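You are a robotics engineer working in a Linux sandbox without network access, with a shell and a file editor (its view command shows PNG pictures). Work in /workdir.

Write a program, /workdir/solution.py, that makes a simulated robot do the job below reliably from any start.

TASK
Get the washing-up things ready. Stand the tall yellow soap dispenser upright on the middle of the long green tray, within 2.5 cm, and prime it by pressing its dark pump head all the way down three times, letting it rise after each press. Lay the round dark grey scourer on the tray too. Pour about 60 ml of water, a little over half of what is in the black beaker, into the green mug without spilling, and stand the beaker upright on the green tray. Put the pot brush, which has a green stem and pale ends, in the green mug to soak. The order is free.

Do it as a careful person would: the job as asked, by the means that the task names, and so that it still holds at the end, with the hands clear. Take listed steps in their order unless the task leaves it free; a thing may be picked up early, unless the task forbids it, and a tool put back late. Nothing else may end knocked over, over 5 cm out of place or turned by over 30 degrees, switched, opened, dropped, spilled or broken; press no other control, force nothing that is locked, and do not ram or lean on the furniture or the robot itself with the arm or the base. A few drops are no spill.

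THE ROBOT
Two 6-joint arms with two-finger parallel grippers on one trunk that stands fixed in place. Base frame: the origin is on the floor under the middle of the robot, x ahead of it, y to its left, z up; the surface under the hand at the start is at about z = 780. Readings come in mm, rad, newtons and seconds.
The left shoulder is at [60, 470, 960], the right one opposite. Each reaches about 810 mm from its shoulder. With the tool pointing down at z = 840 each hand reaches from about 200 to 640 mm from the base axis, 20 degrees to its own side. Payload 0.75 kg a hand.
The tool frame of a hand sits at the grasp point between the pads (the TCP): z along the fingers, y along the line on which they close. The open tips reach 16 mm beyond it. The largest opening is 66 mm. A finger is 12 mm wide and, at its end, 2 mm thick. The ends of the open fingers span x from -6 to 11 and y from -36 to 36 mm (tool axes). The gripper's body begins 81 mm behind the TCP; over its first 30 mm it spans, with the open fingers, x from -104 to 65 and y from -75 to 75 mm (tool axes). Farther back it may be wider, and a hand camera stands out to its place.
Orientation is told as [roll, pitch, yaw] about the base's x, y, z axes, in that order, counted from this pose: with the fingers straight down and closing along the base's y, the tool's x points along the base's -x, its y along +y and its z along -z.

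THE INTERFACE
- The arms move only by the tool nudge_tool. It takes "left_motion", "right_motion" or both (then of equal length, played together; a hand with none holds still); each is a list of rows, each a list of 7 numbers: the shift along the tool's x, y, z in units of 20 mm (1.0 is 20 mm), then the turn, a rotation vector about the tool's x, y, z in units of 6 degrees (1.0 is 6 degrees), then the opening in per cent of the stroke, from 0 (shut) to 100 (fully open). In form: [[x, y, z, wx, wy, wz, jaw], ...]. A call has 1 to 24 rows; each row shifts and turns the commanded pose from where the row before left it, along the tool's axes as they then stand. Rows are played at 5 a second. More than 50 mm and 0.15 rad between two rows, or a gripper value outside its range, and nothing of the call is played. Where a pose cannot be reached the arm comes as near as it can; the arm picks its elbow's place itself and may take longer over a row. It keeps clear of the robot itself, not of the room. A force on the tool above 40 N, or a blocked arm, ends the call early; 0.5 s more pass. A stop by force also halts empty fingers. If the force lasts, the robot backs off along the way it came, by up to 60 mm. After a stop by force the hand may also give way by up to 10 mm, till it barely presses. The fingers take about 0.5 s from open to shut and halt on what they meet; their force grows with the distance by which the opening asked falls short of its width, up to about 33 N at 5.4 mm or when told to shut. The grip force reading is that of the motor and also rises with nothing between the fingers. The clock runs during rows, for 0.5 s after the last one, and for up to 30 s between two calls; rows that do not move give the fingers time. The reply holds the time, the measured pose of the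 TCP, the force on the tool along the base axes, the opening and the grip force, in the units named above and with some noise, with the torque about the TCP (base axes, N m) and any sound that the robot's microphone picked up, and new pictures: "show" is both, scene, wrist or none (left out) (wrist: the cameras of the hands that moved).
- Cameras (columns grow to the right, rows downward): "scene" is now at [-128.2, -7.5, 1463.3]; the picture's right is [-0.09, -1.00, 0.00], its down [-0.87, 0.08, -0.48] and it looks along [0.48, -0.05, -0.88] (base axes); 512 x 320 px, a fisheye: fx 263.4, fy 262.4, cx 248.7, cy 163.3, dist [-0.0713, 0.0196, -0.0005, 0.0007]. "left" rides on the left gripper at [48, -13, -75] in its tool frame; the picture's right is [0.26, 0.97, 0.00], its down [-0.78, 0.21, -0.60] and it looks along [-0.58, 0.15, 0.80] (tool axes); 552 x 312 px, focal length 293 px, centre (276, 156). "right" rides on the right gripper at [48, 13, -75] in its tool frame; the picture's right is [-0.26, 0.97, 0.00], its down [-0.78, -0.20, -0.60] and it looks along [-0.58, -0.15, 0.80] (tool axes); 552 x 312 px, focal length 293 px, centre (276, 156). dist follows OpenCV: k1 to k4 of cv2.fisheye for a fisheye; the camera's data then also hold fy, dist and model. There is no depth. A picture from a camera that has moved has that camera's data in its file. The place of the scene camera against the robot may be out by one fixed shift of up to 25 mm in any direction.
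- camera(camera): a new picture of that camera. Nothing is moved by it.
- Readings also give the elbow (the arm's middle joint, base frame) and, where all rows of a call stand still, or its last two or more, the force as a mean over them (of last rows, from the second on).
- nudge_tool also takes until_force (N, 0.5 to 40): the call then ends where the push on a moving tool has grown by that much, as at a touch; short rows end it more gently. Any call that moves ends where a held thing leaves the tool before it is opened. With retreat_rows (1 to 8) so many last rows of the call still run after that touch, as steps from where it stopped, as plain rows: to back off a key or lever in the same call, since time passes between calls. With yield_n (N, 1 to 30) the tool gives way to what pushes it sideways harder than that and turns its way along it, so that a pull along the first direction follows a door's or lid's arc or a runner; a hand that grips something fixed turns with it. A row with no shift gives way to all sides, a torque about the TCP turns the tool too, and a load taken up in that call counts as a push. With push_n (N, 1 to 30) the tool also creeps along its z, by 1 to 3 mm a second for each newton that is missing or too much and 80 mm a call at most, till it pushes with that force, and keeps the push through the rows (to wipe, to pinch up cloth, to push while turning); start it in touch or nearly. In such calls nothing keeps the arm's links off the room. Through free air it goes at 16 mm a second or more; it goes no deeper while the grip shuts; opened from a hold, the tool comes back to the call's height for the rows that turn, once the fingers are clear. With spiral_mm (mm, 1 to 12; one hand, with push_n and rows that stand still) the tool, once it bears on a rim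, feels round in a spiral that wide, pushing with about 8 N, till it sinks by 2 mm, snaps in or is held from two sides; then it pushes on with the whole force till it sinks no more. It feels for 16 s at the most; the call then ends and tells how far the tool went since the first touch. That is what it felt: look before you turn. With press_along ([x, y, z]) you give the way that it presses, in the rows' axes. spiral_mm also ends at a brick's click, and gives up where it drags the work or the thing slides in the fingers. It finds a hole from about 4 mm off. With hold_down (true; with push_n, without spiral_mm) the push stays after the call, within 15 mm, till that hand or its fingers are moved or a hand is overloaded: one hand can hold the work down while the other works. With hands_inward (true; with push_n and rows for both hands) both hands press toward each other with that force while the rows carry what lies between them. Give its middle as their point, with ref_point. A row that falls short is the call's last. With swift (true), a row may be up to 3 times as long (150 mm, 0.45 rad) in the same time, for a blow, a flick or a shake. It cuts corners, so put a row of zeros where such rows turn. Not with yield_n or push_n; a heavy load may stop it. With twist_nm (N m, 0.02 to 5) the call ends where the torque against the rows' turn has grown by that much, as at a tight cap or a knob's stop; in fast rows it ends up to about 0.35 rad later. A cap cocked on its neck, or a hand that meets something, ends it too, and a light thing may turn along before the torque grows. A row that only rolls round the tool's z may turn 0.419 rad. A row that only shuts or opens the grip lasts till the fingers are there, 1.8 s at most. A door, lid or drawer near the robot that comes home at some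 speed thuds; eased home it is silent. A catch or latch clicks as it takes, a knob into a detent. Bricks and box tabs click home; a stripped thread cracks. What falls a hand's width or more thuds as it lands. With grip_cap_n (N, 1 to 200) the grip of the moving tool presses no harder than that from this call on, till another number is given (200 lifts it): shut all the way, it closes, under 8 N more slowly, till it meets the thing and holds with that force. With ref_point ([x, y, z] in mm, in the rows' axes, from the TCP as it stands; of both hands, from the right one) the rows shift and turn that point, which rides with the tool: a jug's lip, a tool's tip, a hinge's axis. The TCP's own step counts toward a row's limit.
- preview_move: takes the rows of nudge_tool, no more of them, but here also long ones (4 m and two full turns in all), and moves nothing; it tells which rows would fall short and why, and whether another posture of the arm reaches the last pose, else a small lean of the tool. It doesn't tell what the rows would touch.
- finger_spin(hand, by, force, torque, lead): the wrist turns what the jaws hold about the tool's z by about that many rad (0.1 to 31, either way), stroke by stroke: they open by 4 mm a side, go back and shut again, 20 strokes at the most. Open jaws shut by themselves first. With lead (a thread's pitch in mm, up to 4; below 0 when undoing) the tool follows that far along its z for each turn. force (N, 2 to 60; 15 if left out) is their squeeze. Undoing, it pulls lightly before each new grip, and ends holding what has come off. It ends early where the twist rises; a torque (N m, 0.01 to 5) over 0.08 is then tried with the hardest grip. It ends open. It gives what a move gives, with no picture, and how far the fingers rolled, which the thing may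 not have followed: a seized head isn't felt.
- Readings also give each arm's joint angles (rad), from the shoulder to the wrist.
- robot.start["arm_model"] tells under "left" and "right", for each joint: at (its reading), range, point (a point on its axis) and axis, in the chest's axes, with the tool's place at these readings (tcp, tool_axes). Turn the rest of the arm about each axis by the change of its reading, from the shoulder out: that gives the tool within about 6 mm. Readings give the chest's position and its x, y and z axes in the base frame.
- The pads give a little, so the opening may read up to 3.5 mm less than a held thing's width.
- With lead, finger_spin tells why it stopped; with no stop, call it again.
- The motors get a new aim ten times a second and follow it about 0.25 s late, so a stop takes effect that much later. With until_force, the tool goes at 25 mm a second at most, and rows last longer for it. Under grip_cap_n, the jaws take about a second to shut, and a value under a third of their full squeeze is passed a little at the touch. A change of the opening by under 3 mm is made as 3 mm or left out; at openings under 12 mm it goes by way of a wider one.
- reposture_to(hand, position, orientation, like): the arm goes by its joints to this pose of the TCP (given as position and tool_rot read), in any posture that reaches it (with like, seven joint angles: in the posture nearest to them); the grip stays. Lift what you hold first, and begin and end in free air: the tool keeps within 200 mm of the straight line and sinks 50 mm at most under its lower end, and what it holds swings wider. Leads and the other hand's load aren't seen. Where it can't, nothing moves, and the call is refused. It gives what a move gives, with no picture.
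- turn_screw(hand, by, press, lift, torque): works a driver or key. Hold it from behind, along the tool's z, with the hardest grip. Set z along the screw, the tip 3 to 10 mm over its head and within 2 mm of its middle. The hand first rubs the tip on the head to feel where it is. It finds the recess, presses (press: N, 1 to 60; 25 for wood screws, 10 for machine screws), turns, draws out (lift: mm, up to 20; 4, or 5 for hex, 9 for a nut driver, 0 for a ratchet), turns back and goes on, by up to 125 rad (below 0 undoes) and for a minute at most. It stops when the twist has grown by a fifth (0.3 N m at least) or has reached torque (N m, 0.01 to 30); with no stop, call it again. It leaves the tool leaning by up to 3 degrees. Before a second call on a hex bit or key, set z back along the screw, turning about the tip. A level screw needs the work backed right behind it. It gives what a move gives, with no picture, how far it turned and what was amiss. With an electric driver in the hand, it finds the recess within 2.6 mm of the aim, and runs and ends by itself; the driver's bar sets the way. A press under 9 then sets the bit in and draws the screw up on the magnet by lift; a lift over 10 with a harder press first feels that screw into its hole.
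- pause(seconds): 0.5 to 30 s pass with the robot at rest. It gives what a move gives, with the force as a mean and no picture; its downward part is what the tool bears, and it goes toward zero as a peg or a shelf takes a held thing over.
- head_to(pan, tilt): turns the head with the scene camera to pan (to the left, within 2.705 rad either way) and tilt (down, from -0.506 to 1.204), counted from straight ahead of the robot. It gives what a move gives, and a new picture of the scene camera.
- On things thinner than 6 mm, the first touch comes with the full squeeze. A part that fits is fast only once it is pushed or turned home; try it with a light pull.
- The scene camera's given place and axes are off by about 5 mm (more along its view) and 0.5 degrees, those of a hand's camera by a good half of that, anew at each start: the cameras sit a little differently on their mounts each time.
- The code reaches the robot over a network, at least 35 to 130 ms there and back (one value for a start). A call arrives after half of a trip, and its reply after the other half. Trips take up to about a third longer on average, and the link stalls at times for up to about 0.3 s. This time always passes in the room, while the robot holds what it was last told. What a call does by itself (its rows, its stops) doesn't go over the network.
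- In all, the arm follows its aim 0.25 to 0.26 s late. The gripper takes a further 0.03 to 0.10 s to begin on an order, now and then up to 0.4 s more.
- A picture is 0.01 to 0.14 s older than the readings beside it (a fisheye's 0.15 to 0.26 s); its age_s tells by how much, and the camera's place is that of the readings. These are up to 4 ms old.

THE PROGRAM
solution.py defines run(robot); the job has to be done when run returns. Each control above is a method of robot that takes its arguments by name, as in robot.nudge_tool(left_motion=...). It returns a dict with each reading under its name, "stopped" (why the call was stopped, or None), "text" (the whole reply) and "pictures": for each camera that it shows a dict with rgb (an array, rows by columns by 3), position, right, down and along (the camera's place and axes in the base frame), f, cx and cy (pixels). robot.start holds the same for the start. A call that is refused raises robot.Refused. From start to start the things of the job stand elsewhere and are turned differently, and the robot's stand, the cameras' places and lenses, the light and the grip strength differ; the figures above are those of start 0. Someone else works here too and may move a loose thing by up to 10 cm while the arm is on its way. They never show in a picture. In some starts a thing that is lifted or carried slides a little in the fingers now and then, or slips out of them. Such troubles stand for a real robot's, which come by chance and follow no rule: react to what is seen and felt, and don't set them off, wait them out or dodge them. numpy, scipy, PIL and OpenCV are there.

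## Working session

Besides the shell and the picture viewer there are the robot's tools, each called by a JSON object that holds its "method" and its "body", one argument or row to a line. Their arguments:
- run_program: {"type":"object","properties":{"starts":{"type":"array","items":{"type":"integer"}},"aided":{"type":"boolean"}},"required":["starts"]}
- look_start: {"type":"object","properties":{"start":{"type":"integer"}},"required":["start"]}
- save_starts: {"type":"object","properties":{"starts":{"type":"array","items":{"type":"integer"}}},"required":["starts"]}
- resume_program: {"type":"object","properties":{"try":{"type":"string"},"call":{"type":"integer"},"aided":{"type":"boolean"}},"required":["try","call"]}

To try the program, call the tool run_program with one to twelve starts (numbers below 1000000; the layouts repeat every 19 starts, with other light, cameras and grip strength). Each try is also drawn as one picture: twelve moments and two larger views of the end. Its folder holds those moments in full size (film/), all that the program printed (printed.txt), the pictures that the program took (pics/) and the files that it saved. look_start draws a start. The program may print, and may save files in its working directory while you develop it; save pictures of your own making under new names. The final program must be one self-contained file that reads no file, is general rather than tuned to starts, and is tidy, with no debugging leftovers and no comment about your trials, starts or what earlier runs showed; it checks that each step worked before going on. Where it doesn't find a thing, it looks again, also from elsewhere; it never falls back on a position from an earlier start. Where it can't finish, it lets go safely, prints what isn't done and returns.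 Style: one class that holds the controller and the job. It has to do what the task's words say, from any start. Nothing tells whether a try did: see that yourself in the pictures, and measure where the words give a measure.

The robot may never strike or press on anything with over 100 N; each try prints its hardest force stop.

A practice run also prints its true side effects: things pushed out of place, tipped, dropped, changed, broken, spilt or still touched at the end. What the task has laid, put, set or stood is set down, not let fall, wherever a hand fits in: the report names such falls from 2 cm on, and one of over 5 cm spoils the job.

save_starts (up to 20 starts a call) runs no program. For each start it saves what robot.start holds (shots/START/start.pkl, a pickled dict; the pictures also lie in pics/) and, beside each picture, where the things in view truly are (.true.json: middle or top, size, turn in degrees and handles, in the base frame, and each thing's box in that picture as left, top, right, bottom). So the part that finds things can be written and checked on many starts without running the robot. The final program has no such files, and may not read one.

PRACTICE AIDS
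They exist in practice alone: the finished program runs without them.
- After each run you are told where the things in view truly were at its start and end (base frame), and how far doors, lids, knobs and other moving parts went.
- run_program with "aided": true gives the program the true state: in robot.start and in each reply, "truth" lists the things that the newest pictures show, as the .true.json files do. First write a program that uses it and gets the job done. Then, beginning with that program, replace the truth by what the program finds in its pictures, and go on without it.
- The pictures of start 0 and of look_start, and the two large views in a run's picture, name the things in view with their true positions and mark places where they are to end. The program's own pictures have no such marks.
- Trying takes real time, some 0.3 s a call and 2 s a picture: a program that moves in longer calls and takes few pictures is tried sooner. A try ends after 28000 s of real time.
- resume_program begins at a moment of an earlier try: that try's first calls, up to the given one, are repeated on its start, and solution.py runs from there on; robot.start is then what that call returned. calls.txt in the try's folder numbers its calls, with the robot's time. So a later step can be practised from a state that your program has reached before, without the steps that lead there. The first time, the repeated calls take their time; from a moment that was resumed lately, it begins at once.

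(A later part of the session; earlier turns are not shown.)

```bash
cd /workdir && ls && ls dev src && cp -r src dev/src_v6 && wc -l src/*
```

```text
__pycache__
dev
m0.png
m1.png
m2.png
m3.png
pics
runs
shots
solution.py
src
start0
summ.py
dev:
C3.pkl
a1.py
a2.py
a3.py
a4.py
a5.py
a6.py
a7.py
base.py
berr.py
bholds.py
bside.py
btest.py
build.sh
calls.py
cfit.py
cfit3.py
cgather.py
col.pkl
col2.pkl
col3.pkl
cstab.py
ctest.py
dm.py
drops.py
dtest.py
dtest2.py
e1.py
e2.py
e3.py
e4.py
e5.py
e6.py
ed.py
fing.py
fing2.py
flines.pkl
flow.py
force.py
fric.pkl
fric.py
fric2.py
fric3.py
fric4.py
gltest.py
gmm.py
gtest.py
gtest2.py
gtune.py
hdata.py
held.json
held.py
hfall.py
hheld.py
hhold.py
hlog.py
hpost.py
hpre.py
hres.py
hshow.py
hstop.py
hsw2.py
hswing.py
htrunk.py
hvar.py
last.py
load.py
mont.py
p11.py
pfit.py
pfit2.py
pics.py
pour.json
pourerr.py
pours.py
ptest.py
queue.json
relief.py
replay.py
res.json
rewind.py
rtest.py
shots.pkl
src_v1
src_v2
src_v3
src_v4
src_v5
state5.pkl
t1.py
t2.py
t3.py
t4.py
t5.py
t6.py
t7.py
trace.py
truth.py
views.pkl
vis0.py
vs.pkl
vs2.pkl
vtest.py
zoom.py

src:
p1_head.py
p2_geom.py
p3_shapes.py
p3b_class.py
p4_see.py
p5_move.py
p6_plan.py
p7_job.py
   76 src/p1_head.py
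  109 src/p2_geom.py
  223 src/p3_shapes.py
   51 src/p3b_class.py
  404 src/p4_see.py
  165 src/p5_move.py
  234 src/p6_plan.py
  372 src/p7_job.py
 1634 total
```

```bash
cd /workdir && cat src/p1_head* src/p2_geom* src/p3_shapes* src/p3b_class*
```

```text
"""Get the washing-up things ready.

The places of the things and the errors of the cameras and joints are kept in one Kalman filter,
which is fed by fitting the things' outlines to every picture. Grasps, set-downs and the pour are
chosen from many candidates by reach and clearance, and are played as joint paths that allow for
the joints' sag and friction. Lengths are in mm and angles in rad.
"""
import collections
import contextlib
import itertools
from types import SimpleNamespace

import cv2
import numpy as np
from scipy import ndimage
from scipy.sparse import csgraph
from scipy.spatial.transform import Rotation

X, Y, Z = range(3)
DEG = np.pi / 180

# The robot.
HANDS = ("left", "right")
SIDE = {"left": 1, "right": -1}
OTHER = {"left": "right", "right": "left"}
SHOULDER = {"left": np.array([60.0, 470, 960]), "right": np.array([60.0, -470, 960])}
UPPER_ARM, FOREARM, HAND, ELBOW_SET = 305.9, 300.0, 199.7, 0.1967
JOINT_LOW = np.array([-3.054, -1.815, 0.035, -3.054, 0.06, -3.054])  # the wrist is never straightened
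JOINT_HIGH = np.array([3.054, 1.222, 3.107, 3.054, 2.199, 3.054])
FRICTION = np.array([0.2, 0.4, 0.5, 0.2, 0.28, 0.25]) * DEG
FRICTION_BY_REACH = np.array([0, 0.74, 0, 0, 0, 0]) * DEG / 500
SAG_BY_REACH = np.array([0, 1.42, 0.37, 0, 0, 0]) * DEG / 500
TRIM_RANGE = np.array([[[-3], [-0.3]], [[3], [1.5]]]) * DEG  # of the sag and the friction learnt on the way
OPENING = 66.0
HEAD_TILT = 0.82
PLATFORM = np.array([156.0, 848])  # the x and z of the upper front edge of the robot's body
MAST = np.array([-130.0, 0, 150])  # the x, y and radius of the robot's neck and head
EYE = np.array([48.0, -13, -74])  # the left hand's camera, in the tool frame
PAD = 3.5  # the middle of the fingertips, along the tool's x
TIP = np.array([8.0, 0, 16])  # the lower edge of the shut fingertips, in the tool frame
# Balls (x, y, z, radius) in the tool frame that cover the open fingers and the rest of the hand.
HAND_BALLS = np.array([(x, side * y, z, r) for side in (-1, 1) for x, y, z, r in
                       [(3.5, 36, 10, 6), (4, 39, -8, 9), (5, 44, -30, 15), (4, 48, -58, 22)]]
                      + [(0, y, -95, 20) for y in (-58, -30, 0, 30, 58)]
                      + [(-82, 0, -104, 27), (-48, 0, -108, 29), (46, -12, -92, 20), (46, 12, -92, 20),
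                         (0, 0, -128, 42), (0, 0, -165, 40), (0, 0, -200, 38)])
# The outlines of the open fingertips as the left hand's camera sees them, in the tool frame.
FINGER_EDGES = np.array([[(21.2, -33, -17.9), (9.1, -33, 15.9), (-1.3, -33, 15.9), (-3.5, -33, -9.2)],
                         [(-7.3, 33, -10.0), (-1.9, 33, 16.6), (8.5, 33, 16.7), (20.3, 33, -21.3)]])
# What the fingers hide from the left hand's camera when open and when shut, in units of its focal length.
FINGER_OUTLINES = np.array([[[(-1.2, -0.27), (-0.29, -0.345), (-0.29, -0.16), (-0.89, 0.8), (-1.2, 0.8)],
                             [(0.31, -0.19), (1.2, 0.26), (1.2, 0.8), (0.37, 0.8), (0.235, -0.05)]],
                            [[(-1.2, -0.33), (0.05, -0.27), (0.05, -0.09), (-0.15, 0.8), (-1.2, 0.8)],
                             [(-0.01, -0.26), (1.2, 0.2), (1.2, 0.8), (0.05, 0.8), (-0.03, -0.12)]]])

# The table and the things on it.
TABLE = 780.0
WORK_AREA = (200, 720), (-570, 480)  # the ranges of x and y
FLOOR = 4.0  # the thickness of the tray's, the mug's and the beaker's floor
# The colours of things against the table's wood, as mixtures of normal distributions:
# weight, then the middle and the spread of (redness, greenness, lightness).
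COLOURS = {
    "wood": [(0.45, (-0.02, 0.02, 0.11), (0.035, 0.045, 0.1)), (0.36, (0.02, 0, -0.1), (0.035, 0.045, 0.12)),
             (0.13, (0.04, 0, -0.59), (0.06, 0.06, 0.25)), (0.06, (-0.08, 0, 0.28), (0.04, 0.05, 0.14))],
    "other": [(1.0, (-0.1, 0, -0.3), (0.4, 0.4, 0.8))],
    "yellow": [(0.6, (-0.13, 0.43, -0.12), (0.05, 0.08, 0.23)), (0.32, (-0.01, 0.31, -0.61), (0.06, 0.11, 0.22)),
               (0.08, (-0.26, 0.56, -0.66), (0.07, 0.1, 0.34))],
    "green": [(0.48, (-0.44, 0.49, -0.1), (0.055, 0.06, 0.24)), (0.32, (-0.33, 0.35, -0.07), (0.06, 0.07, 0.25)),
              (0.11, (-0.34, 0.54, -0.9), (0.17, 0.16, 0.35)), (0.09, (-0.13, 0.2, -0.4), (0.07, 0.08, 0.21))],
    "black": [(0.44, (-0.23, 0.04, -1.42), (0.07, 0.14, 0.45)), (0.38, (-0.06, -0.03, -1.07), (0.09, 0.08, 0.31)),
              (0.18, (-0.34, 0.42, -1.32), (0.06, 0.14, 0.31))],
    "grey": [(0.72, (-0.26, -0.02, -0.45), (0.04, 0.04, 0.2)), (0.17, (-0.14, -0.05, -0.74), (0.07, 0.05, 0.4)),
             (0.11, (-0.32, 0.18, -0.74), (0.04, 0.1, 0.32))],
    "pale": [(0.77, (-0.3, -0.01, 0.45), (0.04, 0.04, 0.13)), (0.23, (-0.23, 0, 0.05), (0.08, 0.07, 0.25))],
    "stem": [(0.6, (-0.77, 0.97, -0.38), (0.14, 0.19, 0.2)), (0.4, (-1.06, 1.32, -0.6), (0.21, 0.24, 0.29))],
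}


def turn(axis, angle):
    """Homogeneous rotations about a coordinate axis."""
    angle = np.asarray(angle, float)
    out = np.zeros(angle.shape + (4, 4)) + np.eye(4)
    i, j = (axis + 1) % 3, (axis + 2) % 3
    out[..., i, i] = out[..., j, j] = np.cos(angle)
    out[..., j, i] = np.sin(angle)
    out[..., i, j] = -np.sin(angle)
    return out


def shift(x, y=None, z=None):
    """Homogeneous translations, from vectors or from their three components."""
    offset = np.asarray(x, float) if y is None else np.stack(np.broadcast_arrays(x, y, z), -1)
    out = np.zeros(offset.shape[:-1] + (4, 4)) + np.eye(4)
    out[..., :3, 3] = offset
    return out


def from_vector(vector):
    """Poses from (shift, rotation vector)."""
    out = shift(vector[..., :3])
    out[..., :3, :3] = Rotation.from_rotvec(vector[..., 3:]).as_matrix()
    return out


def to_vector(pose):
    return np.concatenate([pose[..., :3, 3], Rotation.from_matrix(pose[..., :3, :3]).as_rotvec()], -1)


def place_of(pose):
    return pose[..., :3, 3]


def yaw_of(pose):
    return np.arctan2(pose[Y, X], pose[X, X])


def transform(pose, points):
    return points @ np.swapaxes(pose[..., :3, :3], -1, -2) + pose[..., None, :3, 3]


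def unit(vector):
    return vector / (np.linalg.norm(vector, axis=-1, keepdims=True) + 1e-9)


def excess(value, limit, scale):
    """Squared overshoot of a limit, in units of scale."""
    return (np.maximum(value - limit, 0) / scale) ** 2


def aimed(point, azimuth, dip):
    """Tool poses at point that close level and point along azimuth, dip below the horizon."""
    return shift(point) @ turn(Z, azimuth) @ turn(Y, np.pi / 2 + np.asarray(dip))


def bearing(hand, point):
    offset = point - SHOULDER[hand]
    return np.arctan2(offset[..., Y], offset[..., X])


def links(hand, joints):
    """Poses of the elbow, the wrist and the tool."""
    q, sign = np.moveaxis(joints, -1, 0), -SIDE[hand]
    elbow = shift(SHOULDER[hand]) @ turn(Z, sign * q[0]) @ turn(Y, q[1] + ELBOW_SET) @ shift(0, 0, UPPER_ARM)
    wrist = elbow @ turn(Y, q[2] - ELBOW_SET) @ shift(0, 0, FOREARM)
    return elbow, wrist, wrist @ turn(Z, sign * q[3]) @ turn(Y, q[4]) @ turn(Z, sign * q[5]) @ shift(0, 0, HAND)


def forward(hand, joints):
    return links(hand, joints)[2]


def inverse(hand, tool):
    """Joint angles for tool poses, always with the wrist bent the same way; NaN if too far."""
    wrist = place_of(tool) - HAND * tool[..., :3, Z] - SHOULDER[hand]
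    span = np.linalg.norm(wrist, axis=-1)
    waist = np.arctan2(wrist[..., Y], wrist[..., X])
    with np.errstate(invalid="ignore"):
        lean = np.arccos(wrist[..., Z] / span)
        upper = lean - np.arccos((UPPER_ARM ** 2 + span ** 2 - FOREARM ** 2) / (2 * UPPER_ARM * span))
        fore = lean + np.arccos((FOREARM ** 2 + span ** 2 - UPPER_ARM ** 2) / (2 * FOREARM * span))
    rest = turn(Y, -fore) @ turn(Z, -waist) @ tool
    sign = -SIDE[hand]
    return np.stack(np.broadcast_arrays(
        sign * waist, upper - ELBOW_SET, fore - upper + ELBOW_SET,
        sign * np.arctan2(rest[..., Y, Z], rest[..., X, Z]), np.arccos(np.clip(rest[..., Z, Z], -1, 1)),
        sign * np.arctan2(rest[..., Z, Y], -rest[..., Z, X])), -1)


def strain(joints):
    """The cost of postures that stretch the arm, straighten the wrist, lean far back or near a joint's end."""
    return (excess(-joints[..., 2], -0.85, 0.22) + excess(-joints[..., 4], -0.42, 0.13) + excess(-joints[..., 1], 0.4, 0.1)
            + excess(np.maximum(joints - JOINT_HIGH, JOINT_LOW - joints).max(-1), -0.2, 0.1))


def between(start, end, spacing=12.0):
    """Poses along the straight way from start (left out) to end."""
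    step = to_vector(np.linalg.inv(start) @ end)
    count = int(max(np.linalg.norm(step[:3]) / spacing, np.linalg.norm(step[3:]) / 0.06)) + 1
    return start @ from_vector(np.outer(np.arange(1, count + 1) / count, step))


def refine(path, spacing):
    """A joint path with points put in, so that no joint steps farther than spacing."""
    pieces = [np.linspace(a, b, int(np.abs(b - a).max() / spacing) + 2)[1:] for a, b in zip(path, path[1:])]
    return np.vstack([path[:1], *pieces])


def lathe(*rings):
    """Points on a round body, from rings (radius, height)."""
    angles = np.linspace(0, 2 * np.pi, 48, endpoint=False)
    return np.array([(r * np.cos(a), r * np.sin(a), z) for r, z in rings for a in angles])


def slab(*layers, middle=0.0):
    """Points on a block, from layers (half length, half width, corner radius, height)."""
    return np.array([(middle + sx * (x - r + r * np.cos(a)), sy * (y - r + r * np.sin(a)), z)
                     for x, y, r, z in layers for sx in (-1, 1) for sy in (-1, 1)
                     for a in np.linspace(0, np.pi / 2, 5)])


def bar(half_length, half_width, bottom, top, middle=0.0):
    """Points on a level bar with rounded edges."""
    return slab(*[(half_length - inset, half_width - inset, 3.5 - inset, z) for inset, z in
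                  [(3, bottom), (0, bottom + 3), (0, top - 3), (3, top)]], middle=middle)


def part(points, colour, use="find, fit"):
    """A convex part; its outline serves to "find" the thing, see it from "near", "fit" it finely or tell its "turn"."""
    return SimpleNamespace(points=points, colour=colour, use=use)


# Each thing's parts, in a frame at the middle of its foot.
PARTS = {
    "tray": [part(slab((118, 43, 16.7, 0), (120, 47.5, 20.7, 16)), "green", "find, fit, turn")],
    "dispenser": [part(lathe((27.1, 0), (27.1, 148.6)), "yellow"),
                  part(lathe((27.1, 148.6), (11.8, 192.4)), "yellow", "find, fit, near"),
                  part(lathe((11.8, 192.4), (12.5, 215)), None),
                  part(bar(30.5, 9.5, 239.5, 251, middle=17.5), "black", "near, turn")],
    "mug": [part(lathe((31.7, 0), (39.8, 95)), "green"),
            part(slab((17, 4.5, 2, 70), (17, 4.5, 2, 79), middle=51), "green", "turn"),
            part(slab((4, 4.5, 2, 28), (4, 4.5, 2, 72), middle=64), "green", "turn")],
    "beaker": [part(lathe((25.2, 0), (31.8, 85)), "black")],
    "brush": [part(slab((18, 10.5, 3, 0), (19.2, 15, 3, 7), (19.2, 15, 3, 15), (17, 14, 3, 17.5)), "pale", "find, fit, turn"),
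              part(lathe((5.9, 18.4), (6.5, 103)), "stem", "find"),
              part(bar(18, 7.2, 103, 118), "pale", "find, turn")],
    "scourer": [part(lathe((20.3, 0), (26.6, 8), (26.6, 18), (15.5, 26)), "grey")],
}
# A brush that has fallen over is a shape of its own, between lying flat and on edge; LYING is its foot in a
# frame under its middle.
BRUSHES = ("brush", "fallen brush")
LYING = shift(-59, 0, 17.5) @ turn(Y, 92 * DEG)
PARTS["fallen brush"] = [part(transform(LYING, slab((15, 15, 3, 0), (17, 17, 3, 7), (17, 17, 3, 17))), "pale", "find, fit, turn"),
                         part(transform(LYING, PARTS["brush"][1].points), "stem", "find, fit, turn"),
                         part(transform(LYING, bar(11, 11, 103, 118)), "pale", "find, turn")]
# The contrast from which a fit is taken for a thing that is being looked for.
SURE = {"tray": 0.6, "dispenser": 0.5, "mug": 0.55, "beaker": 0.5, "brush": 0.6, "scourer": 0.8, "fallen brush": 0.5}
HEIGHT = {name: max(piece.points[:, Z].max() for piece in parts) for name, parts in PARTS.items()}
# Upright cylinders (x, radius, bottom, top) that cover each thing.
COLUMNS = {
    "tray": [],
    "dispenser": [(0, 28, 0, 165), (0, 20, 165, 190), (0, 13, 190, 251), (20, 12, 239, 251), (38, 12, 239, 251)],
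    "mug": [(0, 40, 0, 95), (55, 15, 20, 82)],
    "beaker": [(0, 32, 0, 85)],
    "brush": [(0, 25, 0, 19), (0, 7, 19, 103), (0, 21, 103, 118)],
    "scourer": [(0, 27, 0, 26)],
    "fallen brush": [(-50, 21, 0, 38), (-17, 16, 0, 25), (17, 16, 0, 25), (51, 20, 0, 36)],
}
# The inside of the vessels: the radius at the table's height and at the rim.
INSIDE = {"beaker": (22.8, 29.4), "mug": (29.2, 37.3)}
# How the water differs from a vessel's wall in (redness, greenness, lightness).
WATER_SHADE = {"beaker": (0, 0, 1), "mug": (0.5, -1, 0)}

# How things are held: the height of the fingers' aim and how far the TCP stays short of it, the dips of the
# tool that will do, the least and the most that the opening reads in the hold, how much it widens to let go,
# and for setting down the height to come in at and the leeway.
GRASPS = {name: SimpleNamespace(height=height, short=short, dips=np.radians(dips), widths=widths, release=release,
                                hover=hover, leeway=leeway)
          for name, height, short, dips, widths, release, hover, leeway in [
              ("dispenser", 199, -2, [3, 9, 15, 21], (16, 28), 44, 58, 6),
              ("beaker", 39, 7, [26, 33, 40, 47, 54], (49, 60), 14, 45, 4),
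              ("brush", 110, -12, [38, 52, 66, 80], (9, 21), 22, 45, 3),
              ("scourer", 16, 8, [32, 40, 48, 58, 70, 82], (47, 59), 9, 45, 3),
              ("fallen brush", 14, 9, [45, 56, 67, 78], (9, 41), 19, 45, 3)]}
RIGHTING = aimed([0, 0, 110], 0, np.radians([14, 24, 34, 44])) @ shift(-PAD, 0, -9)  # holds on a fallen brush's bar
HANGING = ("dispenser", "brush")  # held at the top, so that a small swing takes the foot far off
AZIMUTHS = np.arange(-72, 73, 12) * DEG  # of the tool, counted from the line from the shoulder
VIEW_DIP = 60 * DEG
STAND_OFF = 65.0
CARRY_HEIGHT = 35.0  # things are carried low where there is room, so that a slip does little harm
SLIDE = 25.0  # how far down a thing is taken to have slid when the opening has changed
LIFTING_REACH = 560.0  # from the shoulder; farther out, the arm is slow to lift the heavy dispenser
TRAY_HALF = np.array([120, 47.5])
TRAY_END = 77.0  # from the tray's middle to the places of the beaker and the scourer
RELAY_COST = (5.0, 3.0)  # of a second move, for things that can fall over and for the scourer
HOPELESS = 20.0  # the cost from which a plan is not tried
PORTION = 60.0
POUR_GAP = 11.0
POUR_RATES = 9 * DEG, 15 * DEG  # down and up, in a row
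POUR_LEAD = 11.7 * DEG  # how far a brisk pour tips beyond the tilt that would leave the rest in the beaker
POUR_SIDES = np.arange(-75, 76, 25) * DEG
PUMP_TRAVEL = 14.0
PRESSES = 3
MOST_FAILURES = 6
MOST_ROUNDS = 30

# What the filter estimates, and how far each may be out at first.
TURN_DOUBT = 0.3
DOUBT = {
    "scene": [15, 15, 15] + [0.6 * DEG] * 3,
    **{hand: [2, 2, 4] + [0.4 * DEG] * 3 for hand in HANDS},
    **{hand + " joints": np.array([1.5, 1.3, 1.6, 2.5, 2.5, 2.5]) * DEG for hand in HANDS},
    "picture": [0.7, 0.7, 0.7] + [0.15 * DEG] * 3,
    "table": [3],
    **{name: [40, 40, TURN_DOUBT] for name in PARTS if name != "fallen brush"},
}
ENDS = np.cumsum([len(spread) for spread in DOUBT.values()])
SLOT = {key: slice(end - len(DOUBT[key]), end) for key, end in zip(DOUBT, ENDS)}
SLOT["fallen brush"] = SLOT["brush"]


def inner_radius(vessel, height):
    return np.interp(height, (0, HEIGHT[vessel]), INSIDE[vessel])


def volume(vessel, level):
    """The water in an upright vessel, in ml."""
    low, high = inner_radius(vessel, FLOOR), inner_radius(vessel, level)
    return np.pi * (level - FLOOR) * (low * low + low * high + high * high) / 3000


def brim_tilt(millilitres):
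    """The tilt at which the beaker holds just so much."""
    tilts = np.linspace(90, 0, 46)[:, None] * DEG
    heights = np.linspace(FLOOR, HEIGHT["beaker"], 81)
    radii = inner_radius("beaker", heights)
    shore = np.clip((radii[-1] - (heights[-1] - heights) / np.tan(tilts + 1e-6)) / radii, -1, 1)
    wet = radii ** 2 * (np.arccos(shore) - shore * np.sqrt(1 - shore ** 2))
    return np.interp(millilitres, wet.mean(1) * np.ptp(heights) / 1000, tilts[:, 0])


def pouring(mug, heading, tilt, gap):
    """Poses of the beaker, tipped toward heading, with its lip over the mug and its wall gap above the rim."""
    slope = 85.6 * DEG - tilt
    height = np.minimum(42 * np.tan(slope), HEIGHT["beaker"] * np.sin(slope)) + gap / np.maximum(np.cos(slope), 0.5)
    return (shift(mug) @ shift(0, 0, HEIGHT["mug"] + height) @ turn(Z, heading) @ turn(Y, tilt)
            @ shift(-31, 0, -HEIGHT["beaker"]))


def beside(mug, heading, height):
    """Poses of the upright beaker next to the mug, from which it tips toward heading."""
    return shift(mug) @ turn(Z, heading) @ shift(-100, 0, height)


def holds_on(name):
    """Tool poses on a thing, one for each dip, in a frame at its foot whose x is the tool's azimuth."""
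    grasp = GRASPS[name]
    return aimed([0, 0, grasp.height], 0, grasp.dips) @ shift(-PAD, 0, -grasp.short)


def beyond_rim(tray, points):
    """How far outside the tray's rim points lie, seen from above; negative inside."""
    over = np.abs(transform(np.linalg.inv(tray), points)[..., :2]) - TRAY_HALF
    return np.linalg.norm(np.maximum(over, 0), axis=-1) + np.minimum(over.max(-1), 0)


def nearness(gap):
    """A cost that sets in as a gap narrows, and rises steeply once it is gone."""
    return excess(-gap, -25, 25) + excess(-gap, 0, 4)


def project(view, camera, points):
    """The pixels and depths of points, seen from a camera pose."""
    local = (points - camera[..., None, :3, 3]) @ camera[..., :3, :3]
    depth = local[..., Z]
    flat = local[..., :2] / np.maximum(depth, 1)[..., None]
    if view.fisheye is not None:
        radius = np.hypot(flat[..., :1], flat[..., 1:]) + 1e-9
        angle = np.arctan(radius)
        flat = flat * (angle * np.polyval([*view.fisheye[::-1], 1], angle * angle) / radius)
    return flat * view.focal + view.centre, depth


def pick(image, pixels):
    """The image's values at the nearest pixels; beyond the border, the border's."""
    columns = np.clip(pixels[..., 0] + 0.5, 0, image.shape[1] - 1).astype(int)
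    rows = np.clip(pixels[..., 1] + 0.5, 0, image.shape[0] - 1).astype(int)
    return image[rows, columns]


def profile(image, pixels, normals, offsets):
    """The image's values along the normals through pixels, smoothed sideways."""
    total = 0
    for side in (-1, 0, 1):
        grid = (pixels + side * normals[:, ::-1] * [1, -1])[:, None] + normals[:, None] * offsets[:, None]
        total = total + cv2.remap(image, grid.astype(np.float32), None, cv2.INTER_LINEAR,
                                  borderMode=cv2.BORDER_REPLICATE)
    return total / 3


def hull_of(camera, points):
    """The corners of a convex body's outline, in order; None if it is mostly behind the camera."""
    local = (points - place_of(camera)) @ camera[:3, :3]
    ahead = local[:, Z] > 10
    if ahead.mean() < 0.6:
        return None
    flat = np.float32(1000 * local[ahead, :2] / local[ahead, 2:])
    return points[ahead][cv2.convexHull(flat, returnPoints=False)[:, 0]]


def rim_points(camera, corners, spacing):
    """Points spaced along an outline as it is seen (in rad), with its outward normals."""
    rays = corners - place_of(camera)
    ranges = np.linalg.norm(rays, axis=1)
    onward = np.roll(rays, -1, 0)
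    lengths = np.linalg.norm(unit(onward) - unit(rays), axis=1) + 1e-9
    starts = np.cumsum(lengths) - lengths
    count = int(lengths.sum() / spacing) + 3
    marks = (np.arange(count) + 0.5) * lengths.sum() / count
    side = np.searchsorted(starts, marks) - 1
    share = (marks - starts[side]) / lengths[side]
    share = share * ranges[side] / (share * ranges[side] + (1 - share) * np.roll(ranges, -1)[side])
    return corners[side] + share[:, None] * (onward - rays)[side], unit(np.cross(onward, rays))[side]


def within(camera, corners, points):
    """Whether points are seen inside an outline."""
    rays = corners - place_of(camera)
    return np.all(unit(points - place_of(camera)) @ unit(np.cross(np.roll(rays, -1, 0), rays)).T < 0.004, 1)


TURNS = np.arange(36) * 10 * DEG
RELIEF_STEP = 12.0
RELIEF_LEVELS = np.arange(15) * RELIEF_STEP
RELIEF_GRID = np.arange(204, 900, RELIEF_STEP), np.arange(-660, 661, RELIEF_STEP)
GLASS = 55.0, 135.0  # how far round a grey patch, and how high, clear glass may reach


class Setback(Exception):
    """A step did not work; the job looks again and goes on from what it then finds."""


class WashingUp:
    """The controller and the job."""

    def __init__(self, robot):
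        self.robot, self.readings = robot, robot.start
        self.state = np.zeros(ENDS[-1])
        self.doubt = np.diag(np.concatenate(list(DOUBT.values())) ** 2)
        self.things = {name: SimpleNamespace(found=False, doubtful=False, dropped=False, hand=None, grip=None,
                                             lift=0.0, votes=None) for name in PARTS if name in DOUBT}
        self.arms = {hand: SimpleNamespace(command=None, sliding=np.zeros(6), trim=np.zeros((2, 6)), bare_trim=None,
                                           stopped=False, jaw=100.0, width=None, release=None, goal=None,
                                           seen_from=np.zeros(6))
                     for hand in HANDS}
        self.wood = {}
        self.cells = np.array([(x, y, TABLE) for x in RELIEF_GRID[X] for y in RELIEF_GRID[Y]])
        self.clear = np.zeros((len(RELIEF_LEVELS), len(self.cells)), bool)
        self.blocked = self.clear.copy()
        self.relief = np.where((self.cells[:, X] < 600) & (np.abs(self.cells[:, Y]) < 450), 0.0, 1.0)
        self.glass, self.room = 0.0, None
        self.in_mug, self.gauged, self.pours, self.presses = 0.0, True, 0, 0
        self.ready, self.task, self.failures = False, None, collections.Counter()
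        self.random = np.random.default_rng(0)

    def balls(self, hand, joints, load=False):
        """Centres and radii of balls that cover the fingers, the hand and the arm, and with load what is held."""
        elbow, wrist, tool = links(hand, joints + self.joint_errors(hand))
        shares = np.linspace(0, 1, 7)[1:, None]
        elbow, wrist = place_of(elbow)[..., None, :], place_of(wrist)[..., None, :]
        centres = [transform(tool, HAND_BALLS[:, :3]), wrist + shares * (elbow - wrist),
                   elbow + shares[:3] * (SHOULDER[hand] - elbow)]
        radii = [HAND_BALLS[:, 3], [36] * 9]
        name = load and self.held_by(hand)
        if name:
            body = np.array([(x, 0, z, radius) for x, radius, bottom, top in COLUMNS[name]
                             for z in np.arange(bottom + min(0.6 * radius, (top - bottom) / 2), top, radius)])
            centres.append(transform(tool @ self.things[name].grip, body[:, :3]))
            radii.append(body[:, 3])
        return np.concatenate(centres, -2), np.concatenate(radii)
```

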